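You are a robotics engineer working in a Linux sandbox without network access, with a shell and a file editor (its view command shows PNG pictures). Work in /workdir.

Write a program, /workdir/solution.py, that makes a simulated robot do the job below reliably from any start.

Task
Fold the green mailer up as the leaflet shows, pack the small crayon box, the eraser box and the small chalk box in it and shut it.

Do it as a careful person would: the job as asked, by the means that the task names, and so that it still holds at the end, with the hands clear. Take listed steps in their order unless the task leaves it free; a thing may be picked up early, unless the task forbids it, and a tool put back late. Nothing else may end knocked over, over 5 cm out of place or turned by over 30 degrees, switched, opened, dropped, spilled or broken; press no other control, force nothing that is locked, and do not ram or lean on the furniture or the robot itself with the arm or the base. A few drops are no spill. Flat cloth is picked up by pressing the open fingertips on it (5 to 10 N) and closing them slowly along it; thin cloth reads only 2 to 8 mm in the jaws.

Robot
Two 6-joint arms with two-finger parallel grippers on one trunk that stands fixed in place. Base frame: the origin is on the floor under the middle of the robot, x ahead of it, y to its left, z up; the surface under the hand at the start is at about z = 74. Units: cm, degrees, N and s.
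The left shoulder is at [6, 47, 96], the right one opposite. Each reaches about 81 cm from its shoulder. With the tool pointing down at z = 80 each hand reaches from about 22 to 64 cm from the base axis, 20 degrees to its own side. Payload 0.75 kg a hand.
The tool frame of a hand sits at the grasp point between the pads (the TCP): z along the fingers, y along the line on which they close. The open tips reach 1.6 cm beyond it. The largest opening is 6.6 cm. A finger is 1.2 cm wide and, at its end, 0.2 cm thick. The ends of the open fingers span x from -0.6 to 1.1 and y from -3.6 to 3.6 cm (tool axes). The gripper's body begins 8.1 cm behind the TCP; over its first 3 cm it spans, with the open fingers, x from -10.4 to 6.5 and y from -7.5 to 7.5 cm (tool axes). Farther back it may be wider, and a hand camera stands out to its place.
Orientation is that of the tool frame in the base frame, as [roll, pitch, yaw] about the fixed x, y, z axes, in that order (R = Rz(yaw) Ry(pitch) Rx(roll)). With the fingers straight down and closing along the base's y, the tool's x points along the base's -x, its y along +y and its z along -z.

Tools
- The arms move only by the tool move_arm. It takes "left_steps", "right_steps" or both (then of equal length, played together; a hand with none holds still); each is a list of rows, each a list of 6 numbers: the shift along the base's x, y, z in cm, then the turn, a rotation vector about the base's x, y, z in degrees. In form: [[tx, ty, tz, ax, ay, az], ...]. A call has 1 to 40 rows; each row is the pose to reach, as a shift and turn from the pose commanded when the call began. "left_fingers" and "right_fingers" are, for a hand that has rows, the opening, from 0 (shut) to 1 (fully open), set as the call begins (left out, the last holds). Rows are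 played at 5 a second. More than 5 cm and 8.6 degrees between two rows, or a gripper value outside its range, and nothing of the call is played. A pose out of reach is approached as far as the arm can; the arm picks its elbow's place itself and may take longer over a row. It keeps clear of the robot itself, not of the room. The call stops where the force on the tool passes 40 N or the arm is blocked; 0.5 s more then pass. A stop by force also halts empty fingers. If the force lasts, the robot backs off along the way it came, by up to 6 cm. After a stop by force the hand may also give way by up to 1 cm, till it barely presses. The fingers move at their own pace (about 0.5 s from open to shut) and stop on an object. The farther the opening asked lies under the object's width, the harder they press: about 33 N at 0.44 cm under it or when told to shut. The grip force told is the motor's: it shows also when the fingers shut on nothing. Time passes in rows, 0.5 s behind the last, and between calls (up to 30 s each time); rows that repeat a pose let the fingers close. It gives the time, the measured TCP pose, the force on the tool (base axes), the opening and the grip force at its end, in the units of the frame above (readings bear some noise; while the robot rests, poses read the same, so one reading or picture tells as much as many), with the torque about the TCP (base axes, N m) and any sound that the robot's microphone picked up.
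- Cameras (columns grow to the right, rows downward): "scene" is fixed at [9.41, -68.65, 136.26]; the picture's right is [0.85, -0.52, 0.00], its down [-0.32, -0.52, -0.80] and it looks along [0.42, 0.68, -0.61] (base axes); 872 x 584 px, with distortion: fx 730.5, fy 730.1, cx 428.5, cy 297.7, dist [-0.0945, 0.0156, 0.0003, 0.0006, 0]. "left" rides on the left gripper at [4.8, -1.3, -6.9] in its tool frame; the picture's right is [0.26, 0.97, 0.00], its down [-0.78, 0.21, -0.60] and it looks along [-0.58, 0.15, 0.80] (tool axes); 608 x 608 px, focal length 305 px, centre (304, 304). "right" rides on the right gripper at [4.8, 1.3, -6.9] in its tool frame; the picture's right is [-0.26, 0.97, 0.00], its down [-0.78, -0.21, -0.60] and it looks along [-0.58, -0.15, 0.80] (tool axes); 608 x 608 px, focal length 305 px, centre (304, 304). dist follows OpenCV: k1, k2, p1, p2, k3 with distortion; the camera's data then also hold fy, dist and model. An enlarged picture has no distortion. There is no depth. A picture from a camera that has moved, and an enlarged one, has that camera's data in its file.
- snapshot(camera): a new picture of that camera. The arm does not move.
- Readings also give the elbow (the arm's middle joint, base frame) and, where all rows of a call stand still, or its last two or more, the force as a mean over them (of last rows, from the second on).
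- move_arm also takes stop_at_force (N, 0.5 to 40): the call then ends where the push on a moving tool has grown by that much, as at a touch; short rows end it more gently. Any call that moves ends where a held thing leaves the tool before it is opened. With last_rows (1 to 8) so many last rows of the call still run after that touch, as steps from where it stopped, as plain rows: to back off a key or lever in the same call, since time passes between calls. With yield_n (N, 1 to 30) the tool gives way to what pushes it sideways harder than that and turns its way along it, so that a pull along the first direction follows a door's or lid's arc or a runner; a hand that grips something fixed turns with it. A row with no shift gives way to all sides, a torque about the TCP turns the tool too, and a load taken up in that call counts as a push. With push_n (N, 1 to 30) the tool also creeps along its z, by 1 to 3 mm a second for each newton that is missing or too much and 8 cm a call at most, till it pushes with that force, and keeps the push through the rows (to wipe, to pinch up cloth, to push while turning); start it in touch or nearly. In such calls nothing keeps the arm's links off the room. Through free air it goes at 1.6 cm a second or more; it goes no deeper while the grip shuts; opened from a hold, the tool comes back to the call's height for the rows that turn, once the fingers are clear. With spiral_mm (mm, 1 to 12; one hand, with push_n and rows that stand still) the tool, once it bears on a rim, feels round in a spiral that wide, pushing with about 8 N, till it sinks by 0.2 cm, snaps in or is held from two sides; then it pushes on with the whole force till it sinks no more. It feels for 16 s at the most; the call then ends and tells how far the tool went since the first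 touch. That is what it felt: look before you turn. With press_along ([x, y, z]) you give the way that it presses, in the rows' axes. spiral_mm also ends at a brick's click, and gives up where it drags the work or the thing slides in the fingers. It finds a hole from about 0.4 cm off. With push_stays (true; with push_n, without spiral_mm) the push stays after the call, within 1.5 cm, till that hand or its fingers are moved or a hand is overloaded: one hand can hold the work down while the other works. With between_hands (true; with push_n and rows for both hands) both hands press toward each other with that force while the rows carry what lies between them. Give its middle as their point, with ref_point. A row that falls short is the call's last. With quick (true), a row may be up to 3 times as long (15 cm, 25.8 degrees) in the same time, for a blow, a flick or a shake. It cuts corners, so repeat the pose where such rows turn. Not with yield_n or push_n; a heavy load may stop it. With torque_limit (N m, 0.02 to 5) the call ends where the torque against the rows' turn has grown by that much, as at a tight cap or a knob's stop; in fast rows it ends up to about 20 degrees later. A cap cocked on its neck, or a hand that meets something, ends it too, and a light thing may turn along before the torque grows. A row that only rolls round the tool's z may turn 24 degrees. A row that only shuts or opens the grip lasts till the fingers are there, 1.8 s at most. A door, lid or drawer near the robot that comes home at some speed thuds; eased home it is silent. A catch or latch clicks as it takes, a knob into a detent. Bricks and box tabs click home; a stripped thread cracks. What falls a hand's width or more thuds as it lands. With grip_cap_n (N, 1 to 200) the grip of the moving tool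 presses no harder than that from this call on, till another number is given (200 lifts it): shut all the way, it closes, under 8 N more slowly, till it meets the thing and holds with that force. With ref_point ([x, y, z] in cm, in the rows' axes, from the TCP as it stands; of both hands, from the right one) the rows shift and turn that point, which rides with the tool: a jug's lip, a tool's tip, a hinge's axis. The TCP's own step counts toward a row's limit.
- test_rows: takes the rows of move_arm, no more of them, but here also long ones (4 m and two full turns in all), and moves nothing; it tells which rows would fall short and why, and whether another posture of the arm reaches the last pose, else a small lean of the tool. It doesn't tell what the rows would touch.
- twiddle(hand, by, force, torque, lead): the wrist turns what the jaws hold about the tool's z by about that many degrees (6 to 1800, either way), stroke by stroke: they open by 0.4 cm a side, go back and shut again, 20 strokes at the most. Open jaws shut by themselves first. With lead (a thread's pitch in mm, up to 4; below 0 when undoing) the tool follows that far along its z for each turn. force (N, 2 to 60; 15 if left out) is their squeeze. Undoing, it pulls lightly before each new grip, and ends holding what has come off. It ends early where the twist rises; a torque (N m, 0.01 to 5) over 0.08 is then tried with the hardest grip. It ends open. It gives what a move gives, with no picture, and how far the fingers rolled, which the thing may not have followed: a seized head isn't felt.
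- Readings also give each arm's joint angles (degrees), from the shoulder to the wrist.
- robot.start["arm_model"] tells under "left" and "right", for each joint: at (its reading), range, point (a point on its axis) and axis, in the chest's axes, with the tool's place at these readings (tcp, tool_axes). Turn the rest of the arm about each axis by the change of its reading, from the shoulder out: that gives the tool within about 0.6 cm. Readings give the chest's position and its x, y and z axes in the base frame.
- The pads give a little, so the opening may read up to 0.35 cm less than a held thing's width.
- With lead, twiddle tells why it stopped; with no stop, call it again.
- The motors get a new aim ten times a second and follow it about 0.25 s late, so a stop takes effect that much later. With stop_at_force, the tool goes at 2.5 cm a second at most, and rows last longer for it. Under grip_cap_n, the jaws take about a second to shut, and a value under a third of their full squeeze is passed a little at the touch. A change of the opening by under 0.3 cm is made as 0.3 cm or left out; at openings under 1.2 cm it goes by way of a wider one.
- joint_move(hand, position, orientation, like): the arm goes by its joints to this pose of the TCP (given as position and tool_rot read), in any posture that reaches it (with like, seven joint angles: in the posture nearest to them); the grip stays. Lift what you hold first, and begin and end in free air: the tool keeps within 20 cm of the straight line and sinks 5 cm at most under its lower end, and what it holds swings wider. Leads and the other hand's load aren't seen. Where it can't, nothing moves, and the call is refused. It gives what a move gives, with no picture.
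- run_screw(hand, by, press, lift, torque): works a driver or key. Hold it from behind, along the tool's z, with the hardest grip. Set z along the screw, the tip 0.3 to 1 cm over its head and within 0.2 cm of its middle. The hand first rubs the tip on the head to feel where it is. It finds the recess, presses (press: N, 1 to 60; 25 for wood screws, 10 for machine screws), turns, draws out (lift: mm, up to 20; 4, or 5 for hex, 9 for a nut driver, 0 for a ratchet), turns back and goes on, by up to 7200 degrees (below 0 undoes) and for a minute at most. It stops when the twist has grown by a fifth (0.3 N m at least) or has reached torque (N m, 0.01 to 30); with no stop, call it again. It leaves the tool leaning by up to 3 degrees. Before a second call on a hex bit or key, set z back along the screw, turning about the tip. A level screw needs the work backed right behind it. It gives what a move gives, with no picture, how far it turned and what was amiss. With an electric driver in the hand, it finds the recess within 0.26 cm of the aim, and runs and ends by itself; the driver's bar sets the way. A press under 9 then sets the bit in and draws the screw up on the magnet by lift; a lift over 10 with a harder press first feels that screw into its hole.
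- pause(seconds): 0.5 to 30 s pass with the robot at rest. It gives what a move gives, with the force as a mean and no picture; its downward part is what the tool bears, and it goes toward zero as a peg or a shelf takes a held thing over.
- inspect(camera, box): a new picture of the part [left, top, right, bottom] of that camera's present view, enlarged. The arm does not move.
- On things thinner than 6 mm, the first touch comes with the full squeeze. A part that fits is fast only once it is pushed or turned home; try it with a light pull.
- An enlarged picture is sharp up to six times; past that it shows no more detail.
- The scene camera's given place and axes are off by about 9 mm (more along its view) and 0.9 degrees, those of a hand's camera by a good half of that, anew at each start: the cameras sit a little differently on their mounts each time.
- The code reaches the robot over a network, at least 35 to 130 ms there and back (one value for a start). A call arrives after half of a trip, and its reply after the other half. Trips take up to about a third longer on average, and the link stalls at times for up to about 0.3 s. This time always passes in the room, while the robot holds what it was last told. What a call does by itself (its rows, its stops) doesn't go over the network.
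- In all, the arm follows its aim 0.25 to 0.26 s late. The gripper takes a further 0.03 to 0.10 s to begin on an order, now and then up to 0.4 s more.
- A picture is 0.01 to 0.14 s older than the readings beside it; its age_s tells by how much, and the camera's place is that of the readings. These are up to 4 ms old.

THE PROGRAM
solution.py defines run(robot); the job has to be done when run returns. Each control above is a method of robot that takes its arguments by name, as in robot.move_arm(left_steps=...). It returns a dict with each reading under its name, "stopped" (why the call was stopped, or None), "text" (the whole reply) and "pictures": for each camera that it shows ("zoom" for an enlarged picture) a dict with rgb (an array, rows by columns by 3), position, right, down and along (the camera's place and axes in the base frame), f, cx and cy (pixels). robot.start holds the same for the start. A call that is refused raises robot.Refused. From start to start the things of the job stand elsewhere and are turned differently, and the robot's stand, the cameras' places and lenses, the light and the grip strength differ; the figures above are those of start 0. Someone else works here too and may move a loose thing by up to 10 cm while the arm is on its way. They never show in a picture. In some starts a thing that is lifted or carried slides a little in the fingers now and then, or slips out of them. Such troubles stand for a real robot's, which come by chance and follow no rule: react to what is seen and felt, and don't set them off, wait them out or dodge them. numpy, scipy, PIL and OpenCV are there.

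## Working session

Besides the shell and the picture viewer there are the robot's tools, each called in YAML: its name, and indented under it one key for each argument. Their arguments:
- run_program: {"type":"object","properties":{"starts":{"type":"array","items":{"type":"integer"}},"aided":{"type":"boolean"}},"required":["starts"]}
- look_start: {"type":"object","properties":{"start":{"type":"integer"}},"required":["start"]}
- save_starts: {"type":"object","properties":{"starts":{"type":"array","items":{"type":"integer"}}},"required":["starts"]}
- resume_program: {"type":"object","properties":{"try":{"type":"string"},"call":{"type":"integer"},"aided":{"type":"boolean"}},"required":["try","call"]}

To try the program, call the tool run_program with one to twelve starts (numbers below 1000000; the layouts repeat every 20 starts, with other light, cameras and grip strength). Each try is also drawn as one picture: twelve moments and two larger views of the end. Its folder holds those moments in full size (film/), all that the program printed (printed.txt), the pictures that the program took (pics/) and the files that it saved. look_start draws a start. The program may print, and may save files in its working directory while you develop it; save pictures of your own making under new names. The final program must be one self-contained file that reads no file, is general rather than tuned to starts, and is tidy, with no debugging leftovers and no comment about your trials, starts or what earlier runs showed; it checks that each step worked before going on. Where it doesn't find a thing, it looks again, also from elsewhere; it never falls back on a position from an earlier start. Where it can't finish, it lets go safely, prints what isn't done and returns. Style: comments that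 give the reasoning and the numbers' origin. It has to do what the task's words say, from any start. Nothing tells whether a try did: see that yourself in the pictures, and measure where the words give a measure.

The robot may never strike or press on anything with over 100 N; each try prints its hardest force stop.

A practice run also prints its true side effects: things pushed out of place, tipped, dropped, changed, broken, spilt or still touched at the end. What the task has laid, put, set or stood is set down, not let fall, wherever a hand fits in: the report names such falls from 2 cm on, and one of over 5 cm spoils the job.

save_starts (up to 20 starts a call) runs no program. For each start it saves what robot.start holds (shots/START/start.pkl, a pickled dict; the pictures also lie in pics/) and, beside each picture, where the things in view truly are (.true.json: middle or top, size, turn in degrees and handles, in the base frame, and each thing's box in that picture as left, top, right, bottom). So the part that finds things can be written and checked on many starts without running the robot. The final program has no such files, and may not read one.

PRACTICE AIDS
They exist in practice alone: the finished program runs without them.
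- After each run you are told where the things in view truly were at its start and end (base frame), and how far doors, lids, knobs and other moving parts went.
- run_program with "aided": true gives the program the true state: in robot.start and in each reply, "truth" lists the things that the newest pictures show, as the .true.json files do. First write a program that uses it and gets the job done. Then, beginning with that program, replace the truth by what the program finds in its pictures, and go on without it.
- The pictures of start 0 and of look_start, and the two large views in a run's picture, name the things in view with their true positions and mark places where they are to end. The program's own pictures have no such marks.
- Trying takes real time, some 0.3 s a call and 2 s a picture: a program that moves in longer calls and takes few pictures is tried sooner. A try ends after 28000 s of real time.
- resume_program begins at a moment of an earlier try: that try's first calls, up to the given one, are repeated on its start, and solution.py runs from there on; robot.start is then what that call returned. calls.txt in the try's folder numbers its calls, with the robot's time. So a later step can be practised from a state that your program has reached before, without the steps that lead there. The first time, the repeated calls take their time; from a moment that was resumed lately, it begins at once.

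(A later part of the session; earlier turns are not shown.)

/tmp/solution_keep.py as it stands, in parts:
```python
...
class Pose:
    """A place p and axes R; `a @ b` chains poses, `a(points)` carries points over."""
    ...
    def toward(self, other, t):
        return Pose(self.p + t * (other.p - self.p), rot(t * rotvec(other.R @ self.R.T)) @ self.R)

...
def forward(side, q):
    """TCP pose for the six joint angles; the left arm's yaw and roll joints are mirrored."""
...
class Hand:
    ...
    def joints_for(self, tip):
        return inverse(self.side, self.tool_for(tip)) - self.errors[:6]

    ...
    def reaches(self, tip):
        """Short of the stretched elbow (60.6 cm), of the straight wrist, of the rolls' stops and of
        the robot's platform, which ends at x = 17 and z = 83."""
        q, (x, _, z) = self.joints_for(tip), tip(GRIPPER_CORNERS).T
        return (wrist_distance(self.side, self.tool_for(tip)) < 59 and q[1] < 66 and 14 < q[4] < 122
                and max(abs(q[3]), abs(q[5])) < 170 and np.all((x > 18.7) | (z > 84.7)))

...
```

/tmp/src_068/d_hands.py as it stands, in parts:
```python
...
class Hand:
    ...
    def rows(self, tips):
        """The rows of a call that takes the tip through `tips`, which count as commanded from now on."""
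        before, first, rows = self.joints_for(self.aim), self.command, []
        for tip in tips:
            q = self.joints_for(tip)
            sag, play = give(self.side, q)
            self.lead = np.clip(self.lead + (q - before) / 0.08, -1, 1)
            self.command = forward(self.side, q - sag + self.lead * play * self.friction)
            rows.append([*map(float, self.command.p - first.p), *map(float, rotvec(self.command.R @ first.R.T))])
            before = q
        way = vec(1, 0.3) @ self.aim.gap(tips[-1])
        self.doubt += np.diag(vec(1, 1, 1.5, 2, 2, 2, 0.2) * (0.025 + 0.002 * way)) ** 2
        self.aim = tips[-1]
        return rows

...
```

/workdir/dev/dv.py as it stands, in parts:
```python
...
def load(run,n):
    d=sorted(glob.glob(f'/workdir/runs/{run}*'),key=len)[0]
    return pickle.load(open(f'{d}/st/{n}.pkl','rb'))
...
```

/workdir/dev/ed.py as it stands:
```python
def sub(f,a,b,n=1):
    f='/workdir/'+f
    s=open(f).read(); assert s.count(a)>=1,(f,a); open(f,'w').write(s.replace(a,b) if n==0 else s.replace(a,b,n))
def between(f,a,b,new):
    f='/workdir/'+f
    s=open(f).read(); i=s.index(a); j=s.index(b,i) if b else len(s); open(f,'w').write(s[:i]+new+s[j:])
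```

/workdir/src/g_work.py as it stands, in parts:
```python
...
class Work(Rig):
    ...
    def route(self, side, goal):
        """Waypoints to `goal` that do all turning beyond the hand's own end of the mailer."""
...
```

```bash
cd /workdir; cat src/l_close.py src/z_run.py; cat dev/harness_full.py; cat solution.py
```

```text
from k_pack import *

# ----------------------------------------------------------------------------------------------
# Wings, tuck and lid
# ----------------------------------------------------------------------------------------------

# Here the left arm reaches round its wing, and at CLOSING the right one.
LEFT_WING, CLOSING = on_table(34, -10, -102), on_table(33, -11, -76)

# (wing's angle, hand's turn) on the way of a wing, and of the last push, which goes further if need be.
WING_PATH = ((-25, 20), (0, 18), (35, 8), (65, -2), (95, -12), (125, -24))


def lid_part(name, lid, **angles):
    return folded({"back": 90, "lid": lid, **angles})[name]


def wing_push(side, angle, yaw):
    point = lid_part("wingR", 0, wingR=angle)((8.26 + 3.9, 16.66, -0.35))
    return sided(side, Pose(point, rz(yaw) @ ry(42) @ CAM_RIGHT))


def fold_wing(work, side, least=None):
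    """The other hand keeps the lid upright by its tuck, and shut fingers push the wing round. Under 87 degrees
    it would land on the side wall and over 105 on the boxes. It keeps 0.6 of its fold, and the stretched left
    arm falls 17 degrees short. The pictures give the right wing's angle to 3 degrees, but the left one's up
    to 12 too small, so less counts as enough there. `least` asks for more at the first look."""
    wing, (push, enough) = "wing" + END[side], (165, 79) if side == "left" else (148, 87)
    for needed in (least or enough, enough, enough, enough):
        work.hold(OTHER[side], "tuck", LEFT_WING if side == "left" else CLOSING)
        work.approach(side, sided(side, WATCH), FULL_OPENING, wing)
        angle = work.angles[wing]
        if angle > needed:
            return
        if angle > 70:
            push = min(175, push + 93 - angle)
        path = [wing_push(side, *k) for k in WING_PATH if k[0] > angle - 50] + [wing_push(side, push, 26 - 0.39 * push)]
        work.go({side: work.route(side, backed(path[0], 5)) + path[:1]}, {side: 0}, free=True)
        for pose in path[1:]:
            work.go({side: pose.shifted(work.lag(side, 1.2))}, step=1.5)
        work.go({side: path[-1].shifted(work.lag(side, 1.2))}, rest=SETTING_ROWS)
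        clear = wing_push(side, 70, -5)
        work.go({side: [path[-2], path[-3], clear, backed(clear, 8)]}, step=1.5, free=True)
        work.angles[wing] = 93
    raise Trouble(f"the {side} wing does not stay in")


def backstop(y):
    return sided("left", Pose((2.5, y, 3.2), rz(42) @ ry(57) @ CAM_FRONT))


def set_backstop(work):
    """The left fingers stand behind the back wall, or bending the tuck and the lid would push the mailer away."""
    if not near(work.at("left"), backstop(5.5), 1.5, 10):
        work.go({"left": work.route("left", backstop(8).shifted(-8, 0, 0)) + [backstop(7)]}, {"left": 0}, free=True)
        work.go({"left": backstop(5.75)}, step=1)


def clear_backstop(work):
    work.go({"left": [backstop(7.5), backstop(8.5).shifted(-8, 0, 1), Pose((-21, 4, 12), backstop(0).R)]}, step=2, free=True)


def fold_tuck(work):
    """The hand rolls the tuck to 108 degrees, as far as the wings let it; it springs back to 57."""
    for _ in range(3):
        if work.angles["tuck"] > 40:
            return
        work.hold("right", "tuck", CLOSING)
        work.approach("left", sided("left", WATCH), FULL_OPENING)
        set_backstop(work)
        rolled = [grip("right", "tuck", dict(back=90, tuck=a)) for a in (20, 45, 70, 90, 108)]
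        work.go({"right": [pose.shifted(0, 0, -0.3) for pose in rolled]}, step=2, rest=SETTING_ROWS)
        work.go({"right": rolled[3:1:-1]}, step=2)
        work.open_and_leave("right", 2.0, 9)
        work.angles["tuck"] = 57
        work.watch("right")
        work.look("tuck", hands=("right",))
    check(work.angles["tuck"] > 40, "the tuck does not stay bent")


CAGE = 4.3

# (lid's angle, tuck's angle, hand's pitch): the tuck is bent far enough to pass inside of the front wall.
CAGE_PATH = ((5, 105, -12), (18, 110, -6), (33, 111, 4), (41, 112, 10), (47, 114, 16), (53, 116, 22), (59, 117, 28))


def cage(lid, tuck, pitch):
    """One fingertip lies on the tuck and the other, CAGE from it, on the lid: so the hand sets both angles."""
    top, flap = lid_part("lid", lid), lid_part("tuck", lid, tuck=tuck)
    corner, across = top((-1, 20.93, 0)), rx(pitch) @ (0, CAGE, 0)
    on_top, on_flap = corner - top.R[:, 2] * CARD / 2, corner - flap.R[:, 2] * CARD / 2
    down_flap, _ = np.linalg.solve(np.c_[flap.R[1:, 1], top.R[1:, 1]], (on_top - on_flap - across)[1:])
    return Pose(on_flap + min(down_flap, 4.1) * flap.R[:, 1] + across / 2, rx(pitch) @ CAM_RIGHT)


def lid_press(lid, pitch, opening):
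    """The same hand, placed by the fingertip that lies on the lid."""
    return finger_at(lid_part("lid", lid)((-1, 17.16, -CARD / 2)), rx(pitch) @ CAM_RIGHT, opening, (0, 1, 0))


def come_from_above(work, goal, opening):
    start = work.at("right")
    start = start.shifted(0, 0, max(0, 23 - start.p[2]))
    work.go({"right": [start] + work.swing("right", start, goal.shifted(0, 0, 4)) + [goal]}, {"right": opening}, free=True)


def curl_tuck(work):
    """A lid that has been down with its tuck outside stays half shut, and would give way to the cage before the tuck
    does. So the side of the shut fingers first pushes the tuck's edge toward the lid's crease, to bend it for good."""
    lid, tuck = work.angles["lid"], work.angles["tuck"]
    path = [Pose(lid_part("tuck", lid - back, tuck=angle)((-1, 26.07, 0)), rx(pitch) @ CAM_RIGHT).shifted(0, -0.7, -1.4)
            for back, angle, pitch in ((0, tuck, 0), (3, max(tuck, 75), 5), (5, 100, 15), (5, 125, 24), (5, 155, 28))]
    before = path[0].shifted(0, -1.2, 0)
    come_from_above(work, before, 0)
    for pose in path:
        work.go({"right": pose}, step=1)
    work.go({"right": path[-1]}, step=1, rest=SETTING_ROWS)
    work.go({"right": path[-2::-1] + [before, before.shifted(0, 0, 6)]}, step=2, free=True)
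    work.watch("right")
    work.angles["tuck"] = 82
    work.look("lid", "tuck", hands=("right",))


def lead_tuck_in(work, inward):
    """The caged lid goes down till its tuck is inside of the front wall, and back if it is held up on the way.
    That allows for errors of 0.5 cm toward the front and 0.8 toward the back; `inward` is a shift toward the back."""
    lid, tuck = work.angles["lid"], work.angles["tuck"]
    path = [cage(lid, t, max(-12, lid + t / 2 - 88)) for t in (tuck - 15, tuck + 10, max(tuck + 15, 90))]
    path += [cage(*k) for k in CAGE_PATH if k[0] > lid + 3] + [lid_press(72, 24, CAGE)]
    path = [pose.shifted(0, inward, 0) for pose in path]
    come_from_above(work, path[0], CAGE)
    work.go({"right": path[1:3]}, step=1)
    for k in range(3, len(path)):
        work.go({"right": path[k]}, step=1)
        # The creases hold the hand back by up to 1.2 cm, and by 0.8 at the end; what has landed on a wall by more.
        if np.linalg.norm(work.lag("right", 3)) > (1.8 if k < len(path) - 1 else 1.2):
            work.go({"right": path[k - 1::-1] + [path[0].shifted(0, 0, 6)]}, step=2, free=True)
            return False
    return True


def press_lid_home(work):
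    """The front wall now keeps the tuck in, so the finger that did so leaves: over the wall and round the lid's edge."""
    work.go({"right": lid_press(80, 9, 4.8)}, {"right": 4.8}, step=1)
    level = lid_press(91, -15, 5.8)
    work.go({"right": [lid_press(88, -5, 5.8), level]}, {"right": 5.8}, step=1)
    # The tuck's edge meets the bottom 3 degrees beyond level, so the lid can't be pressed in too far: the finger
    # presses on till it no longer follows, at about 15 N. A tuck or wing that stands on a box keeps it 0.8 cm higher.
    for deeper in (0.7, 0.3, 0.3, 0.3, 0.3):
        before = work.tip("right").p[2]
        work.go({"right": work.at("right").shifted(0, 0, -deeper)}, step=0.5, rest=5)
        if before - work.tip("right").p[2] < 0.4 * deeper:
            break
    home = work.tip("right").p[2] < level.p[2] + 0.3
    log("press", work.tip("right").p[2] - level.p[2])
    work.go({"right": [work.at("right").shifted(0, 0, z) for z in (1.5, 9)]}, step=1.5, free=True)
    work.angles.update(lid=90, tuck=91)
    return home


def shut_lid(work):
    """The lid has to be felt to go home, and be seen to stay there: from 85 degrees on the walls hide its outline.
    It springs back by about 33 degrees, so if it is found upright again, a wing held it up and not the tuck."""
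    for least, inward in ((88, 0), (92, 0.4), (96, 0.7)):
        if work.angles["lid"] < 12:
            fold_tuck(work)
        set_backstop(work)
        if 35 < work.angles["lid"] < 65:
            curl_tuck(work)
        if work.angles["lid"] > 65:
            come_from_above(work, lid_press(55, 9, 4.8), 4.8)
        home = (work.angles["lid"] > 65 or lead_tuck_in(work, inward)) and press_lid_home(work)
        clear_backstop(work)
        work.watch(*SIDE)
        work.call("pause", seconds=5)
        work.look("lid", "tuck", or_else=[dict(lid=45, tuck=55), dict(lid=25, tuck=70), dict(lid=3, tuck=70)])
        if home and work.angles["lid"] > 83.5:
            return
        for side in SIDE if work.angles["lid"] < 12 else ():
            fold_wing(work, side, least)
    raise Trouble("the lid does not stay shut")
from l_close import *

# ----------------------------------------------------------------------------------------------
# The job, in the leaflet's order
# ----------------------------------------------------------------------------------------------


def find_mailer(work):
    work.box = survey(work)


STEPS = [
    ("find the flat mailer", find_mailer),
    ("fold the front wall up", raise_front),
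    ("fold the back wall up", raise_back),
    ("fold the left ears in", fold_ears, "left"),
    ("fold the right ears in", fold_ears, "right"),
    ("roll the right side wall", fold_side, "right"),
    ("roll the left side wall", fold_side, "left"),
    *((f"pack the {item.name}", pack, item) for item in ITEMS),
    ("leave the wings room beside the boxes", make_room),
    ("fold the left wing in", fold_wing, "left"),
    ("fold the right wing in", fold_wing, "right"),
    ("fold the tuck", fold_tuck),
    ("shut the lid", shut_lid),
]


def attempt(work, name, step, *arguments):
    """Each step first looks at what is left of it, so it can be begun again after trouble,
    which includes a picture that gives a fit nothing to work on."""
    for again in range(6):
        try:
            if again and work.box:
                work.recover()
            step(work, *arguments)
            return True
        except (Trouble, ValueError, cv2.error) as trouble:
            log("TROUBLE", trouble)
            print(f"Trouble at '{name}': {trouble}")
            stop_here()
    return False


def give_up(work, steps):
    try:
        if work.box:
            work.withdraw()
        work.move({s: hand.tip.shifted(0, 0, max(0, 98 - hand.tip.p[2])) for s, hand in work.hands.items()}, step=2)
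    except Trouble as trouble:
        print("The hands may not be clear:", trouble)
    print("Not done:", "; ".join(name for name, *_ in steps))


def run(robot):
    work = Work(robot)
    for k, step in enumerate(STEPS):
        if not attempt(work, *step):
            return give_up(work, STEPS[k:])
    print("The mailer is folded, packed and shut.")
import sys; sys.path.insert(0,'/workdir/dev')
from ex import *
def run(robot):
    work=begin(robot,limit=6)
    try: proceed(work)
    except SystemExit: pass
    zoom(work,80); finish(work)
import sys; sys.path.insert(0,'/workdir/dev')
from ex import *
def run(robot):
    work=begin(robot,'090_start85',484,limit=0)
    work.watch("right"); work.look("tuck",hands=("right",))
    clear_backstop(work); work.watch("left")
    try:
        GRIPS["tuck"][1]["tuck"]=58; work.angles["tuck"]=58
        work.approach("right", backed(grip("right","tuck",work.angles),8),5.0)
        pose=grip("right","tuck",work.angles); work.go({"right":[backed(pose,5),pose]},step=2,free=True); work.shut_on_card("right",pose); work.holding["right"]="tuck"
        work.hold("right","tuck",on_table(31,-12,-72))
        work.let_go(); GRIPS["tuck"][1]["tuck"]=0
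        work.look("lid","tuck")
        for side in SIDE: fold_wing(work,side,92)
        proceed(work,14,14)
    except SystemExit: pass
    finally: zoom(work,80); finish(work)
```

```bash
cd /workdir; cat dev/ex.py; ls runs/103_start85 runs/103_start85/st | tail -30; tail -8 runs/103_start85/calls.txt | cut -c1-600; tail -20 runs/103_start85/printed.txt | cut -c1-300
```

```text
from dv import *
import importlib, traceback
for _f in sorted(glob.glob('/workdir/src/[g-z]_*.py')): globals().update({k:v for k,v in vars(importlib.import_module(os.path.basename(_f)[:-3])).items() if not k.startswith('__')})
TN={'front':'front wall','back':'back wall','lid':'lid','tuck':'tuck flap'}
for _e,_s in (('L','left'),('R','right')): TN.update({'earF'+_e:_s+' front ear','earB'+_e:_s+' back ear','outer'+_e:_s+' outer wall','top'+_e:_s+' wall top','inner'+_e:_s+' inner wall','wing'+_e:_s+' lid wing'})
class S: tol=2.5; ang={}; things={}; troubles=0; limit=99; t0=time.time(); inside=False
def ang(name):
    t=tget('green mailer '+name); return t['now'] if t else None
def changed():
    out=[]
    for k,n in TN.items():
        a=ang(n)
        if a is not None and abs(a-S.ang.get(k,0))>S.tol: S.ang[k]=a; out.append(f'{k}={a:.0f}')
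    for t in Dev.truth or []:
        if 'now' not in t and 'centre' in t and t['name'].split()[-1] in ('mailer','box','tray'):
            v=np.r_[t['centre'],t.get('yaw',0)/5,t.get('tilt',0)/5]; n=t['name'].replace('small ','').replace('green ','').split()[0]
            if n not in S.things or np.abs(v-S.things[n]).max()>0.35:
                S.things[n]=v; out.append(f"{n}({t['centre'][0]},{t['centre'][1]},{t['centre'][2]},{t.get('yaw',0):.0f},{t.get('tilt',0):.0f})")
    return ' '.join(out)
def caller():
    for f in traceback.extract_stack()[::-1]:
        if f.name not in ('caller','move','go','logged_move','note','look','travel','approach'): return f'{f.name}:{f.lineno}'
_move=Rig.move
def logged_move(self,paths,fingers=None,**kw):
    self.robot.save()
    try: _move(self,paths,fingers,**kw)
    finally:
        R=self.box.R.T if self.box else np.eye(3); s=[]
        for k in paths:
            h=self.hands[k]
            if not kw.get('free'): s.append(f"{k[0]} e{(R@(h.tip.p-h.aim.p)).round(1)} F{(R@h.force).round(0)} w{h.opening}")
        c=changed()
        if s or c: log(caller(),' | '.join(s),c)
Rig.move=logged_move
def note(work,views,creases,fits,fit):
    t=tget('green mailer'); d=(fit.pose.p[:2]-t['centre'][:2]).round(2) if t else None
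    tr={k:ang(n) for k,n in TN.items()}
    bad={k:(round(fit.angles[k]),round(a)) for k,a in tr.items() if a is not None and (abs(fit.angles[k]-a)>7 or k in creases[:4])}
    log('LOOK',caller(),len(views),fit.support,f'{fit.agreement:.2f}',[f.support-len(f.against) for f in fits] if len(fits)>1 else '','moved',work.box.inv()(fit.pose.p)[:2].round(1),f'{wrap(fit.pose.yaw-work.box.yaw):.0f}',
        'off',d,f"{wrap(fit.pose.yaw-t['yaw']):.1f}" if t else f'at {fit.pose.p[:2]} {fit.pose.yaw:.0f}',bad if t else {k:round(fit.angles[k]) for k in creases})
    os.makedirs('looks',exist_ok=True)
    pickle.dump(dict(cams=[(Dev.n-len(views)+i+1,c) for i,c in enumerate(work.cams[-len(views):])],box=work.box,angles=work.angles,creases=creases,truth=(t,tr),fit=(fit.pose,fit.angles)),open(f'looks/{Dev.n}.pkl','wb'))
builtins.note=note
_view=Rig.view
def logged_view(self,camera):
    v=_view(self,camera); self.cams=getattr(self,'cams',[])[-3:]+[(camera,v.pose)]; return v
Rig.view=logged_view
def stop_here():
    S.troubles+=1
    if S.troubles>S.limit: raise SystemExit('too many troubles')
builtins.stop_here=stop_here
def begin(robot,run=None,n=0,limit=99):
    robot=Dev(robot,n); S.ang={}; S.things={}; S.troubles=0; S.limit=limit; S.t0=time.time()
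    if run is None: rig=Work(robot)
    else:
        rig=load(run,n); rig.robot=robot; rig.__class__=Work
    Dev.obj=rig
    return rig
def finish(rig):
    rig.robot.save(); log('END',changed(),f'{time.time()-S.t0:.0f}s cpu {time.process_time():.0f}',Dev.spent)
def zoom(rig,half=120,at=(0,0,5)):
    v=View(dict(rig.robot.start['pictures']['scene']) if 'scene' in rig.robot.start.get('pictures',{}) else rig.robot.snapshot(camera='scene')['pictures']['scene'])
    u,w=v.project(rig.box(at)); u=np.clip(u,half*1.5,872-half*1.5); w=np.clip(w,half,584-half)
    rig.call('inspect',camera='scene',box=[int(u-half*1.5),int(w-half),int(u+half*1.5),int(w+half)])
builtins.zoom=zoom
def truth_off(name,pose):
    t=tget(name) or tget('small '+name)
    return f"{(pose.p-np.array(t['centre'])+(0,0,0.8)).round(2)} {(pose.yaw-t['yaw'])%180-90:.1f}" if t else None
builtins.truth_off=truth_off
def proceed(work,first=0,last=99):
    for k,step in list(enumerate(STEPS))[first:last+1]:
        work.step=k; log('STEP',k,step[0])
        if not attempt(work,*step): return give_up(work,STEPS[k:])
def resume(robot,cands,limit=3):
    """cands: (run, call, first, last); picks the one whose readings match"""
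    def miss(c):
        w=load(c[0],c[1]); return sum(np.linalg.norm(w.hands[s].reading.p-robot.start[s+'_position']) for s in SIDE)
    c=min(cands,key=miss); work=begin(robot,c[0],c[1],limit); log('RESUME',c,round(miss(c),2))
    vars(work).setdefault('curled',set(c[4:])); vars(work).setdefault('laid',set())
    try: proceed(work,c[2],c[3])
    except SystemExit: pass
    zoom(work,80); finish(work)
def cage_probe(work,pics=False):
    """logs where the right fingertips are, against the true lid and tuck"""
    t=tget('green mailer')
    if not t: return
    box=on_table(*t['centre'][:2],t['yaw']); a=dict(back=ang('back wall'),lid=ang('lid'),tuck=ang('tuck flap'))
    if None in a.values(): return
    P=folded(a); h=work.hands['right']; tip=box.inv()@h.tip
    y=tip.R[:,1]*np.sign(tip.R[1,1])
    on_lid=P['lid'].inv()(tip.p+y*h.opening/2); on_tuck=P['tuck'].inv()(tip.p-y*h.opening/2)
    log('   probe',a,'wings',ang('left lid wing'),ang('right lid wing'),'lidfinger',(on_lid-(0,20.93,-0.14)).round(2),'tuckfinger',(on_tuck-(0,20.93,-0.14)).round(2),'true box in believed',work.box.inv()(box.p)[:2].round(2),f'{wrap(box.yaw-work.box.yaw):.1f}')
    if pics: zoom(work,60,(0,0,9))
522.pkl
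523.pkl
524.pkl
525.pkl
526.pkl
529.pkl
530.pkl
531.pkl
532.pkl
533.pkl
534.pkl
535.pkl
536.pkl
539.pkl
540.pkl
541.pkl
542.pkl
546.pkl
547.pkl
548.pkl
549.pkl
550.pkl
553.pkl
554.pkl
555.pkl
557.pkl
558.pkl
559.pkl
560.pkl
562.pkl
555 1113.7 s move_arm
556 1122.3 s move_arm
557 1126.9 s move_arm
558 1130.5 s move_arm
559 1131.8 s move_arm
560 1133.8 s move_arm
561 1134.0 s snapshot
562 1134.2 s inspect
Trouble at 'shut the lid': move_arm was refused: row 4 steps farther than a row can; nothing moved
```

```bash
cd /workdir; cat src/a_geometry.py; cat dev/build.py; grep -l "refused" runs/*/printed.txt | head -50
```

```text
import re
from collections import namedtuple
from contextlib import suppress
from copy import copy
from itertools import product

import cv2
import numpy as np
from scipy.ndimage import binary_opening, map_coordinates
from scipy.optimize import least_squares, minimize

# ----------------------------------------------------------------------------------------------
# Poses (cm, degrees) and the arms' kinematics
# ----------------------------------------------------------------------------------------------

TABLE = 74.0
SIDE = {"left": 1, "right": -1}
OTHER = {"left": "right", "right": "left"}
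FULL_OPENING = 6.6


def vec(*x):
    return np.array(x, float)


def unit(v):
    v = np.asarray(v, float)
    return v / (np.linalg.norm(v) + 1e-12)


def rot(v):
    return cv2.Rodrigues(np.radians(np.asarray(v, float)))[0]


def rotvec(R):
    """Rotation vector in degrees (OpenCV's own rounds small turns to nothing)."""
    v = vec(R[2, 1] - R[1, 2], R[0, 2] - R[2, 0], R[1, 0] - R[0, 1]) / 2
    s, c = np.linalg.norm(v), (np.trace(R) - 1) / 2
    if c < -0.99:
        return np.degrees(cv2.Rodrigues(R)[0].ravel())
    return np.degrees(v * (np.arctan2(s, c) / s if s > 1e-9 else 1.0))


def rx(a):
    return rot([a, 0, 0])


def ry(a):
    return rot([0, a, 0])


def rz(a):
    return rot([0, 0, a])


def wrap(a):
    return (a + 180) % 360 - 180


def sin(a):
    return np.sin(np.radians(a))


def cos(a):
    return np.cos(np.radians(a))


class Pose:
    """A place p and axes R; `a @ b` chains poses, `a(points)` carries points over."""

    def __init__(self, p=(0, 0, 0), R=None):
        self.p = np.array(p, float)
        self.R = np.eye(3) if R is None else R

    def __matmul__(self, other):
        return Pose(self.p + self.R @ other.p, self.R @ other.R)

    def __call__(self, points):
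        return np.asarray(points, float) @ self.R.T + self.p

    def inv(self):
        return Pose(-self.R.T @ self.p, self.R.T)

    def shifted(self, *d):
        return Pose(self.p + np.ravel(d), self.R)

    def toward(self, other, t):
        return Pose(self.p + t * (other.p - self.p), rot(t * rotvec(other.R @ self.R.T)) @ self.R)

    def gap(self, other):
        return np.linalg.norm(other.p - self.p), np.linalg.norm(rotvec(other.R @ self.R.T))

    @property
    def yaw(self):
        return np.degrees(np.arctan2(self.R[1, 0], self.R[0, 0]))


def near(a, b, distance, angle):
    return np.all(np.less(a.gap(b), (distance, angle)))


def nudge(x):
    return Pose(x[:3], rot(x[3:6]))


DOWN = np.diag([-1.0, 1.0, -1.0])

# Link lengths and joint ranges are those of robot.start["arm_model"]: the upper arm goes 30 cm up
# and 6 cm ahead, the forearm is 30 cm long, the TCP lies 20 cm beyond the wrist.
UPPER_ARM = vec(6, 0, 30)
FOREARM, HAND = 30.0, 20.0
TOOL_AXES = ry(90)


def shoulder(side):
    return vec(6, 47 * SIDE[side], 96)


def forward(side, q):
    """TCP pose for the six joint angles; the left arm's yaw and roll joints are mirrored."""
    m = -SIDE[side]
    R = rz(m * q[0]) @ ry(q[1])
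    p = shoulder(side) + R @ UPPER_ARM
    R = R @ ry(q[2] - 90) @ rx(m * q[3])
    p = p + R[:, 0] * FOREARM
    R = R @ ry(q[4]) @ rx(m * q[5])
    return Pose(p + R[:, 0] * HAND, R @ TOOL_AXES)


def wrist_distance(side, pose):
    return np.linalg.norm(pose.p - HAND * pose.R[:, 2] - shoulder(side))


def inverse(side, pose):
    """Joint angles for a TCP pose, elbow up and wrist bent downward; stretched if out of reach."""
    m = -SIDE[side]
    w = pose.p - HAND * pose.R[:, 2] - shoulder(side)
    a, d = np.linalg.norm(UPPER_ARM), np.linalg.norm(w)
    crank = np.degrees(np.arctan2(UPPER_ARM[0], UPPER_ARM[2]))
    at_shoulder = np.degrees(np.arccos(np.clip((a * a + d * d - FOREARM ** 2) / (2 * a * d), -1, 1)))
    at_elbow = np.degrees(np.arccos(np.clip((a * a + FOREARM ** 2 - d * d) / (2 * a * FOREARM), -1, 1)))
    q0 = np.degrees(np.arctan2(w[1], w[0]))
    q1 = 90 - np.degrees(np.arctan2(w[2], np.hypot(w[0], w[1]))) - at_shoulder - crank
    q2 = 180 - at_elbow + crank
    W = (rz(q0) @ ry(q1 + q2 - 90)).T @ pose.R @ TOOL_AXES.T
    q3, q4, q5 = np.degrees([np.arctan2(W[1, 0], -W[2, 0]), np.arccos(np.clip(W[0, 0], -1, 1)),
                             np.arctan2(W[0, 1], W[0, 2])])
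    return vec(m * q0, q1, q2, m * q3, q4, m * q5)
import glob,re,ast
HEAD='''"""Folds a roll-end mailer as its leaflet shows, packs three small boxes in it and shuts it.

The mailer is modelled as rigid panels on creases, and that model is fitted to the green outline in the
cameras' pictures before and after each fold. The flat blank also serves as a gauge for the arms' and the
cameras' errors. Creases spring back, so each one is folded beyond its angle and held till it has set.
"""
'''
out=HEAD
for f in sorted(glob.glob('/workdir/src/[a-z]_*.py')):
    lines=[l for l in open(f).read().split('\n') if not re.match(r'from [a-z]_\w+ import \*|\s*(log|note|stop_here)\(',l)]
    out+='\n'.join(lines).strip('\n')+'\n\n\n'
out=out.rstrip('\n')+'\n'
tree=ast.parse(out)
open('/workdir/solution.py','w').write(out)
names=[n.id for n in ast.walk(tree) if isinstance(n,ast.Name) and isinstance(n.ctx,ast.Load)]+[n.attr for n in ast.walk(tree) if isinstance(n,ast.Attribute) and isinstance(n.ctx,ast.Load)]
defs=[n.name for n in ast.walk(tree) if isinstance(n,(ast.FunctionDef,ast.ClassDef))]+[n.id for n in ast.walk(tree) if isinstance(n,ast.Name) and isinstance(n.ctx,ast.Store)]+[n.attr for n in ast.walk(tree) if isinstance(n,ast.Attribute) and isinstance(n.ctx,ast.Store)]+[a.asname or a.name for n in ast.walk(tree) if isinstance(n,(ast.Import,ast.ImportFrom)) for a in n.names]
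print('unused',sorted({d for d in defs if d not in names and not d.startswith('_')}))
import builtins
args=[a.arg for a in ast.walk(tree) if isinstance(a,ast.arg)]+[h.name for h in ast.walk(tree) if isinstance(h,ast.ExceptHandler)]
print('undefined',sorted({n.id for n in ast.walk(tree) if isinstance(n,ast.Name) and n.id not in defs+args and not hasattr(builtins,n.id)}))
top=[n.name for n in tree.body if isinstance(n,(ast.FunctionDef,ast.ClassDef))]+[t.id for n in tree.body if isinstance(n,ast.Assign) for x in n.targets for t in ast.walk(x) if isinstance(t,ast.Name)]
print('twice',{t for t in top if top.count(t)>1})
L=out.split('\n'); print(len(L),'lines; long:',[(i+1,len(l)) for i,l in enumerate(L) if len(l)>130])
runs/010_start2/printed.txt
runs/064_start10/printed.txt
runs/103_start85/printed.txt
```

```bash
cd /workdir; grep refused runs/010_start2/printed.txt runs/064_start10/printed.txt; dev/lg 200 103 85 | tail -12; cat > /tmp/t.py <<'E'
from ex import *
for n in (558,559,560):
    w=load('103_start85',n); w.__class__=Work
    h=w.hands['right']
    print(n,'at',w.at('right').p.round(1),'q',h.joints_for(h.aim).round(0),'meas',h.joints.round(0))
    r=w.route('right',WATCH)
    for p in r: print('   ',p.p.round(1),h.joints_for(w.box@p).round(0), h.reaches(w.box@p))
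    class R:
        class Refused(Exception): pass
        def move_arm(self,**k):
            rows=np.array(k['right_steps']); P=[Pose()]+[Pose(r[:3],rot(r[3:])) for r in rows]
            print([tuple(np.round(a.gap(b),1)) for a,b in zip(P,P[1:])]); raise SystemExit
    w.robot=R()
    try: _m=__import__('ex')._move; _m(w,{'right':[w.box@p for p in r]})
    except SystemExit: pass
E
dev/py /tmp/t.py
```

```text
runs/010_start2/printed.txt:    raise Refused(got["refused"])
runs/064_start10/printed.txt:shut the lid: move_arm was refused: row 1 steps farther than a row can; nothing moved
runs/064_start10/printed.txt:shut the lid: move_arm was refused: row 1 steps farther than a row can; nothing moved
[540] open_and_leave:108 l e[0 0 0] F[4 2 -3] w3.5 lid=1 tuck=-5
[546] LOOK hold:129 3 910 0.93 moved [0.1 0] 0 off [-0.77 -0.33] 0.3 {'earFL': (79, 89), 'topL': (78, 94), 'innerL': (94, 86), 'topR': (73, 94), 'innerR': (96, 86)}
[548] shut_on_card:113 r e[0 0 -0.1] F[1 -4 1] w0.18 tuck=-2
[549] hold:139 r e[-0.1 0 0.3] F[1 -5 4] w0.18 tuck=1 mailer(34.9,-10.3,74.1,-74,0)
[550] hold:146 r e[0 0.2 0.3] F[0 5 -1] w0.18 tuck=-3 mailer(34.7,-10.5,74.2,-76,0)
[553] LOOK fold_tuck:69 2 475 0.98 moved [0 0.8] 0 off [-0.67 -0.33] -0.1 {'earFL': (79, 89), 'topL': (78, 94), 'innerL': (94, 86), 'topR': (73, 94), 'innerR': (96, 86)}
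[555] set_backstop:56 l e[0.1 -0.1 -0.2] F[8 5 -4] w0.0 
[557] fold_tuck:72 r e[-0.3 -0.1 0.4] F[2 -5 6] w0.2 lid=5 tuck=100 mailer(35.1,-10.3,74.2,-73,0)
[558] fold_tuck:73 r e[-0.2 0 0] F[0 -1 0] w0.2 lid=3 tuck=67
[559] open_and_leave:108 r e[0 0 0.1] F[0 -2 1] w2.0 tuck=58
[560] TROUBLE move_arm was refused: row 4 steps farther than a row can; nothing moved
[562] END 235s cpu 6 {'move_arm': array([51 , 199.81]), 'snapshot': array([26 , 28.31]), 'inspect': array([1 , 1.09])}
558 at [ 6.2  2.5 16.7] q [ 16.  29. 123. 102.  76. -46.] meas [ 16.  29. 123. 102.  76. -46.]
    [21.   2.5 16.7] [ -8.  32. 117.  81.  87. -42.] True
    [21.   1.7 15.5] [ -4.  26. 109.  61.  81. -60.] True
    [21.   0.8 14.2] [  4.  19. 108.  44.  72. -84.] True
    [21.  0. 13.] [  13.   11.  114.   29.   57. -109.] True
    [21.  0. 13.] [  13.   11.  114.   29.   57. -109.] True
[(np.float64(1.6), np.float64(0.6)), (np.float64(2.4), np.float64(0.1)), (np.float64(3.6), np.float64(0.8)), (np.float64(3.9), np.float64(0.1)), (np.float64(3.9), np.float64(0.1)), (np.float64(0.7), np.float64(8.7)), (np.float64(0.0), np.float64(6.9)), (np.float64(0.0), np.float64(6.9)), (np.float64(0.1), np.float64(6.9)), (np.float64(0.1), np.float64(6.9)), (np.float64(0.1), np.float64(6.9)), (np.float64(0.1), np.float64(6.2)), (np.float64(0.1), np.float64(6.2)), (np.float64(0.1), np.float64(6.2)), (np.float64(0.1), np.float64(6.2)), (np.float64(0.3), np.float64(6.0)), (np.float64(0.6), np.float64(5.8)), (np.float64(0.2), np.float64(6.2)), (np.float64(0.2), np.float64(6.5)), (np.float64(0.2), np.float64(6.5)), (np.float64(0.2), np.float64(6.5)), (np.float64(0.2), np.float64(6.4)), (np.float64(0.2), np.float64(6.4)), (np.float64(0.2), np.float64(6.4)), (np.float64(0.3), np.float64(6.4)), (np.float64(0.0), np.float64(0.0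))]
559 at [ 6.   2.5 16.8] q [ 16.  29. 123. 102.  76. -46.] meas [ 16.  29. 123. 101.  76. -46.]
    [21.   2.5 16.8] [ -8.  32. 117.  80.  88. -42.] True
    [21.   1.7 15.5] [ -4.  26. 109.  61.  81. -60.] True
    [21.   0.8 14.3] [  4.  19. 107.  44.  72. -84.] True
    [21.  0. 13.] [  13.   11.  114.   29.   57. -109.] True
    [21.  0. 13.] [  13.   11.  114.   29.   57. -109.] True
[(np.float64(1.7), np.float64(0.6)), (np.float64(2.4), np.float64(0.2)), (np.float64(3.6), np.float64(0.3)), (np.float64(4.0), np.float64(0.1)), (np.float64(4.0), np.float64(0.1)), (np.float64(0.7), np.float64(8.7)), (np.float64(0.0), np.float64(6.9)), (np.float64(0.0), np.float64(6.9)), (np.float64(0.1), np.float64(6.8)), (np.float64(0.1), np.float64(6.8)), (np.float64(0.1), np.float64(6.8)), (np.float64(0.1), np.float64(6.2)), (np.float64(0.1), np.float64(6.2)), (np.float64(0.1), np.float64(6.2)), (np.float64(0.1), np.float64(6.2)), (np.float64(0.4), np.float64(5.9)), (np.float64(0.5), np.float64(5.9)), (np.float64(0.2), np.float64(6.2)), (np.float64(0.2), np.float64(6.4)), (np.float64(0.2), np.float64(6.4)), (np.float64(0.2), np.float64(6.4)), (np.float64(0.2), np.float64(6.4)), (np.float64(0.2), np.float64(6.4)), (np.float64(0.2), np.float64(6.4)), (np.float64(0.3), np.float64(6.4)), (np.float64(0.0), np.float64(0.0))]
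560 at [14.7  0.5 17.5] q [  1.  27. 126.  88.  83. -45.] meas [  1.  27. 126.  88.  83. -45.]
    [21.   0.5 17.5] [ -9.  28. 121.  79.  88. -43.] True
    [21.   0.3 16. ] [ -4.  24. 111.  60.  82. -61.] True
    [21.   0.2 14.5] [  4.  18. 109.  43.  72. -84.] True
    [21.  0. 13.] [  13.   11.  114.   29.   57. -109.] True
    [21.  0. 13.] [  13.   11.  114.   29.   57. -109.] True
[(np.float64(1.3), np.float64(0.2)), (np.float64(2.1), np.float64(0.1)), (np.float64(3.2), np.float64(0.1)), (np.float64(0.6), np.float64(8.7)), (np.float64(0.1), np.float64(6.8)), (np.float64(0.1), np.float64(6.8)), (np.float64(0.1), np.float64(6.8)), (np.float64(0.1), np.float64(6.8)), (np.float64(0.1), np.float64(6.8)), (np.float64(0.1), np.float64(6.2)), (np.float64(0.1), np.float64(6.2)), (np.float64(0.1), np.float64(6.2)), (np.float64(0.1), np.float64(6.2)), (np.float64(0.1), np.float64(6.2)), (np.float64(0.5), np.float64(5.7)), (np.float64(0.3), np.float64(6.0)), (np.float64(0.2), np.float64(6.4)), (np.float64(0.2), np.float64(6.4)), (np.float64(0.2), np.float64(6.4)), (np.float64(0.2), np.float64(6.4)), (np.float64(0.2), np.float64(6.4)), (np.float64(0.2), np.float64(6.4)), (np.float64(0.2), np.float64(6.4)), (np.float64(0.0), np.float64(0.0))]
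```

```bash
cd /workdir; cat > /tmp/e.py <<'E'
from ed import *
sub('src/d_hands.py','''            self.command = forward(self.side, q - sag + self.lead * play * self.friction)
''','''            wanted = forward(self.side, q - sag + self.lead * play * self.friction)
            # Where joints reverse, the lead adds to the step; what exceeds a row's limits is left to the next row.
            self.command = self.command.toward(wanted, 1 / max(1, *(self.command.gap(wanted) / vec(4.9, 8.4))))
''')
E
dev/py /tmp/e.py; dev/py /tmp/t.py | grep float | sed 's/np.float64//g' | cut -c1-260; cp dev/harness_full.py solution.py
```

```text
[((1.6), (0.6)), ((2.4), (0.1)), ((3.6), (0.8)), ((3.9), (0.1)), ((3.9), (0.1)), ((0.7), (8.4)), ((0.0), (7.2)), ((0.0), (6.9)), ((0.1), (6.9)), ((0.1), (6.9)), ((0.1), (6.9)), ((0.1), (6.2)), ((0.1), (6.2)), ((0.1), (6.2)), ((0.1), (6.2)), ((0.3), (6.0)), ((0
[((1.7), (0.6)), ((2.4), (0.2)), ((3.6), (0.3)), ((4.0), (0.1)), ((4.0), (0.1)), ((0.7), (8.4)), ((0.0), (7.2)), ((0.0), (6.9)), ((0.1), (6.8)), ((0.1), (6.8)), ((0.1), (6.8)), ((0.1), (6.2)), ((0.1), (6.2)), ((0.1), (6.2)), ((0.1), (6.2)), ((0.4), (5.9)), ((0
[((1.3), (0.2)), ((2.1), (0.1)), ((3.2), (0.1)), ((0.6), (8.4)), ((0.1), (7.1)), ((0.1), (6.8)), ((0.1), (6.8)), ((0.1), (6.8)), ((0.1), (6.8)), ((0.1), (6.2)), ((0.1), (6.2)), ((0.1), (6.2)), ((0.1), (6.2)), ((0.1), (6.2)), ((0.5), (5.7)), ((0.3), (6.0)), ((0
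```

run_program:
  starts: [201,202,204,205,207,209,210,211,214,216,217,218]
  aided: true

```text
start 201: the program ran to its end; ended at 983 s after 491 calls; force stops 0; side effects: none; picture: runs/104_start201/film.png
truly, at the start (base frame, cm): green mailer middle [39.0, -4.9, 74.1], turned -78.0 degrees; small crayon box middle [35.2, 31.2, 75.2], turned 69.0 degrees; green mailer inside top [39.3, -4.9, 74.3], turned -78.0 degrees; eraser box middle [43.1, 27.6, 75.2], turned 69.0 degrees; small chalk box middle [50.4, 24.3, 75.2], turned 69.0 degrees; green mailer front wall middle [31.1, -6.7, 74.1], turned to 0.0 degrees (shut 90.0, open 0.0); green mailer left front ear middle [28.8, 4.3, 74.1], turned to -0.0 degrees (shut 90.0, open 0.0); green mailer right front ear middle [33.7, -17.6, 74.1], turned to -0.0 degrees (shut 90.0, open 0.0); supply tray middle [43.1, 27.6, 74.5], turned 66.0 degrees; green mailer left outer wall middle [36.3, 7.0, 74.1], turned to -0.0 degrees (shut 90.0, open 0.0); green mailer right outer wall middle [41.6, -16.9, 74.1], turned to -0.0 degrees (shut 90.0, open 0.0); green mailer left wall top middle [35.6, 10.2, 74.1], turned to -0.0 degrees (shut 90.0, open 0.0); green mailer back wall middle [46.8, -3.2, 74.1], turned to -0.0 degrees (shut 90.0, open 0.0); green mailer right wall top middle [42.3, -20.1, 74.1], turned to -0.0 degrees (shut 90.0, open 0.0); green mailer left inner wall middle [34.9, 13.3, 74.1], turned to -0.0 degrees (shut 90.0, open 0.0); green mailer left back ear middle [44.2, 7.7, 74.1], turned to 0.0 degrees (shut 90.0, open 0.0)
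truly, at the end (base frame, cm): green mailer middle [33.5, -11.0, 74.1], turned -73.0 degrees; green mailer right wall top middle [36.1, -19.7, 79.9], turned to 93.4 degrees (shut 90.0, open 0.0); green mailer left wall top middle [30.9, -2.4, 79.9], turned to 93.8 degrees (shut 90.0, open 0.0); green mailer right outer wall middle [36.2, -20.0, 77.1], turned to 89.5 degrees (shut 90.0, open 0.0); green mailer left outer wall middle [30.8, -2.1, 77.1], turned to 89.5 degrees (shut 90.0, open 0.0); green mailer right inner wall middle [36.0, -19.3, 77.1], turned to 85.9 degrees (shut 90.0, open 0.0); green mailer right front ear middle [33.3, -20.5, 76.9], turned to 89.4 degrees (shut 90.0, open 0.0); green mailer right lid wing middle [35.9, -18.7, 77.6], turned to 93.2 degrees (shut 90.0, open 0.0); green mailer left inner wall middle [31.0, -2.8, 77.1], turned to 85.5 degrees (shut 90.0, open 0.0); green mailer left lid wing middle [31.3, -3.2, 77.6], turned to 91.3 degrees (shut 90.0, open 0.0); green mailer lid middle [33.5, -11.0, 79.7], turned to 91.4 degrees (shut 90.0, open 0.0); day cup middle [51.0, -47.4, 75.5], turned -90.0 degrees; green mailer back wall middle [38.4, -9.6, 77.1], turned to 91.2 degrees (shut 90.0, open 0.0); green mailer front wall middle [28.5, -12.5, 77.0], turned to 89.2 degrees (shut 90.0, open 0.0); day cup middle [58.0, -45.3, 75.5], turned -90.0 degrees; supply tray middle [43.1, 27.6, 74.5], turned 66.0 degrees
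truly, parts that move: green mailer front wall turns from 90 (shut) to 0 (open) degrees: 0 at the start, 0 to 142.6 on the way, 89.2 at the end; green mailer left front ear turns from 90 (shut) to 0 (open) degrees: -0 at the start, -12.9 to 153.7 on the way, 89.4 at the end; green mailer right front ear turns from 90 (shut) to 0 (open) degrees: -0 at the start, -12.9 to 145.5 on the way, 89.4 at the end; green mailer left outer wall turns from 90 (shut) to 0 (open) degrees: -0 at the start, -0 to 90.5 on the way, 89.5 at the end; green mailer right outer wall turns from 90 (shut) to 0 (open) degrees: -0 at the start, -0.1 to 90.5 on the way, 89.5 at the end; green mailer left wall top turns from 90 (shut) to 0 (open) degrees: -0 at the start, -0 to 99.5 on the way, 93.8 at the end; green mailer back wall turns from 90 (shut) to 0 (open) degrees: -0 at the start, -0.1 to 138.3 on the way, 91.2 at the end; green mailer right wall top turns from 90 (shut) to 0 (open) degrees: -0 at the start, -0 to 96 on the way, 93.4 at the end

start 202: the program ran to its end; ended at 952 s after 482 calls; force stops 0; side effects: none; picture: runs/104_start202/film.png
truly, at the start (base frame, cm): green mailer middle [34.3, -12.4, 74.1], turned -92.0 degrees; small crayon box middle [48.3, 23.2, 75.2], turned -99.0 degrees; green mailer inside top [34.7, -12.4, 74.3], turned -92.0 degrees; eraser box middle [39.9, 25.0, 75.2], turned -99.0 degrees; small chalk box middle [32.1, 26.8, 75.2], turned -99.0 degrees; green mailer front wall middle [26.3, -12.1, 74.1], turned to 0.0 degrees (shut 90.0, open 0.0); green mailer left front ear middle [26.8, -0.9, 74.1], turned to -0.0 degrees (shut 90.0, open 0.0); green mailer left inner wall middle [34.9, 6.3, 74.1], turned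 to -0.0 degrees (shut 90.0, open 0.0); supply tray middle [39.9, 25.0, 74.5], turned -102.0 degrees; green mailer left outer wall middle [34.7, -0.1, 74.1], turned to -0.0 degrees (shut 90.0, open 0.0); green mailer left wall top middle [34.8, 3.1, 74.1], turned to -0.0 degrees (shut 90.0, open 0.0); green mailer right front ear middle [26.1, -23.4, 74.1], turned to -0.0 degrees (shut 90.0, open 0.0); green mailer back wall middle [42.4, -12.6, 74.1], turned to -0.0 degrees (shut 90.0, open 0.0); green mailer left back ear middle [42.6, -1.4, 74.1], turned to 0.0 degrees (shut 90.0, open 0.0); green mailer right outer wall middle [34.0, -24.6, 74.1], turned to -0.0 degrees (shut 90.0, open 0.0); green mailer right wall top middle [33.9, -27.9, 74.1], turned to -0.0 degrees (shut 90.0, open 0.0)
truly, at the end (base frame, cm): green mailer middle [33.0, -11.0, 74.1], turned -73.0 degrees; green mailer right wall top middle [35.7, -19.6, 79.9], turned to 93.5 degrees (shut 90.0, open 0.0); green mailer left wall top middle [30.4, -2.3, 79.9], turned to 93.6 degrees (shut 90.0, open 0.0); green mailer right outer wall middle [35.8, -19.9, 77.1], turned to 89.5 degrees (shut 90.0, open 0.0); green mailer left outer wall middle [30.3, -2.0, 77.1], turned to 89.5 degrees (shut 90.0, open 0.0); green mailer right inner wall middle [35.6, -19.2, 77.1], turned to 85.8 degrees (shut 90.0, open 0.0); green mailer left lid wing middle [30.7, -3.0, 77.6], turned to 88.9 degrees (shut 90.0, open 0.0); green mailer right front ear middle [32.9, -20.4, 76.9], turned to 89.4 degrees (shut 90.0, open 0.0); green mailer left inner wall middle [30.5, -2.7, 77.1], turned to 85.7 degrees (shut 90.0, open 0.0); green mailer right lid wing middle [35.5, -18.5, 77.6], turned to 96.3 degrees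 (shut 90.0, open 0.0); green mailer left front ear middle [27.6, -3.2, 76.9], turned to 89.4 degrees (shut 90.0, open 0.0); green mailer lid middle [33.1, -10.9, 79.7], turned to 91.5 degrees (shut 90.0, open 0.0); green mailer back wall middle [37.9, -9.5, 77.1], turned to 91.2 degrees (shut 90.0, open 0.0); green mailer tuck flap middle [28.4, -12.4, 76.9], turned to 88.1 degrees (shut 90.0, open 0.0); green mailer front wall middle [28.1, -12.5, 77.0], turned to 89.2 degrees (shut 90.0, open 0.0); supply tray middle [39.9, 25.0, 74.5], turned -102.0 degrees
truly, parts that move: green mailer front wall turns from 90 (shut) to 0 (open) degrees: 0 at the start, 0 to 142.9 on the way, 89.2 at the end; green mailer left front ear turns from 90 (shut) to 0 (open) degrees: -0 at the start, -13.4 to 149.7 on the way, 89.4 at the end; green mailer left inner wall turns from 90 (shut) to 0 (open) degrees: -0 at the start, -0 to 109.3 on the way, 85.7 at the end; green mailer left outer wall turns from 90 (shut) to 0 (open) degrees: -0 at the start, -0.1 to 90.5 on the way, 89.5 at the end; green mailer left wall top turns from 90 (shut) to 0 (open) degrees: -0 at the start, -0 to 99.5 on the way, 93.6 at the end; green mailer right front ear turns from 90 (shut) to 0 (open) degrees: -0 at the start, -13.4 to 152.8 on the way, 89.4 at the end; green mailer back wall turns from 90 (shut) to 0 (open) degrees: -0 at the start, -0.1 to 138.3 on the way, 91.2 at the end; green mailer left back ear turns from 90 (shut) to 0 (open) degrees: 0 at the start, -1.1 to 132.1 on the way, 89.4 at the end

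start 204: the program ran to its end; ended at 991 s after 518 calls; force stops 0; side effects: none; picture: runs/104_start204/film.png
truly, at the start (base frame, cm): green mailer middle [37.4, -19.4, 74.1], turned -102.0 degrees; small crayon box middle [39.1, 27.0, 75.2], turned 3.0 degrees; green mailer inside top [37.8, -19.5, 74.3], turned -102.0 degrees; eraser box middle [39.1, 18.4, 75.2], turned 3.0 degrees; small chalk box middle [39.1, 10.4, 75.2], turned 3.0 degrees; green mailer left outer wall middle [40.0, -7.4, 74.1], turned to -0.0 degrees (shut 90.0, open 0.0); green mailer back wall middle [45.3, -21.0, 74.1], turned to -0.0 degrees (shut 90.0, open 0.0); green mailer front wall middle [29.6, -17.7, 74.1], turned to 0.0 degrees (shut 90.0, open 0.0); green mailer left back ear middle [47.5, -10.0, 74.1], turned to 0.0 degrees (shut 90.0, open 0.0); green mailer left front ear middle [32.0, -6.7, 74.1], turned to -0.0 degrees (shut 90.0, open 0.0); green mailer left wall top middle [40.6, -4.2, 74.1], turned to -0.0 degrees (shut 90.0, open 0.0); green mailer left inner wall middle [41.3, -1.1, 74.1], turned to -0.0 degrees (shut 90.0, open 0.0); supply tray middle [39.1, 18.4, 74.5], turned 0.0 degrees; green mailer right outer wall middle [34.9, -31.4, 74.1], turned to -0.0 degrees (shut 90.0, open 0.0); green mailer lid middle [53.0, -22.7, 74.1], turned to -0.0 degrees (shut 90.0, open 0.0); green mailer right back ear middle [42.9, -32.0, 74.1], turned to 0.0 degrees (shut 90.0, open 0.0)
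truly, at the end (base frame, cm): green mailer middle [33.6, -11.1, 74.1], turned -73.0 degrees; green mailer right wall top middle [36.2, -19.7, 79.9], turned to 93.6 degrees (shut 90.0, open 0.0); green mailer left wall top middle [31.0, -2.5, 79.9], turned to 93.9 degrees (shut 90.0, open 0.0); green mailer right outer wall middle [36.3, -20.1, 77.1], turned to 89.5 degrees (shut 90.0, open 0.0); green mailer right inner wall middle [36.1, -19.4, 77.1], turned to 85.6 degrees (shut 90.0, open 0.0); green mailer right lid wing middle [36.0, -18.8, 77.6], turned to 93.7 degrees (shut 90.0, open 0.0); green mailer left outer wall middle [30.9, -2.2, 77.1], turned to 89.5 degrees (shut 90.0, open 0.0); green mailer left inner wall middle [31.1, -2.8, 77.1], turned to 85.4 degrees (shut 90.0, open 0.0); green mailer left lid wing middle [31.3, -3.3, 77.6], turned to 92.8 degrees (shut 90.0, open 0.0); supply tray middle [39.1, 18.4, 74.5], turned 0.0 degrees; green mailer lid middle [33.6, -11.1, 79.7], turned to 91.3 degrees (shut 90.0, open 0.0); green mailer back wall middle [38.5, -9.6, 77.1], turned to 91.3 degrees (shut 90.0, open 0.0); green mailer tuck flap middle [28.9, -12.5, 76.9], turned to 88.2 degrees (shut 90.0, open 0.0); green mailer front wall middle [28.6, -12.6, 77.0], turned to 89.1 degrees (shut 90.0, open 0.0); day cup middle [51.0, -57.4, 75.5], turned -90.0 degrees; day cup middle [58.0, -55.3, 75.5], turned -90.0 degrees
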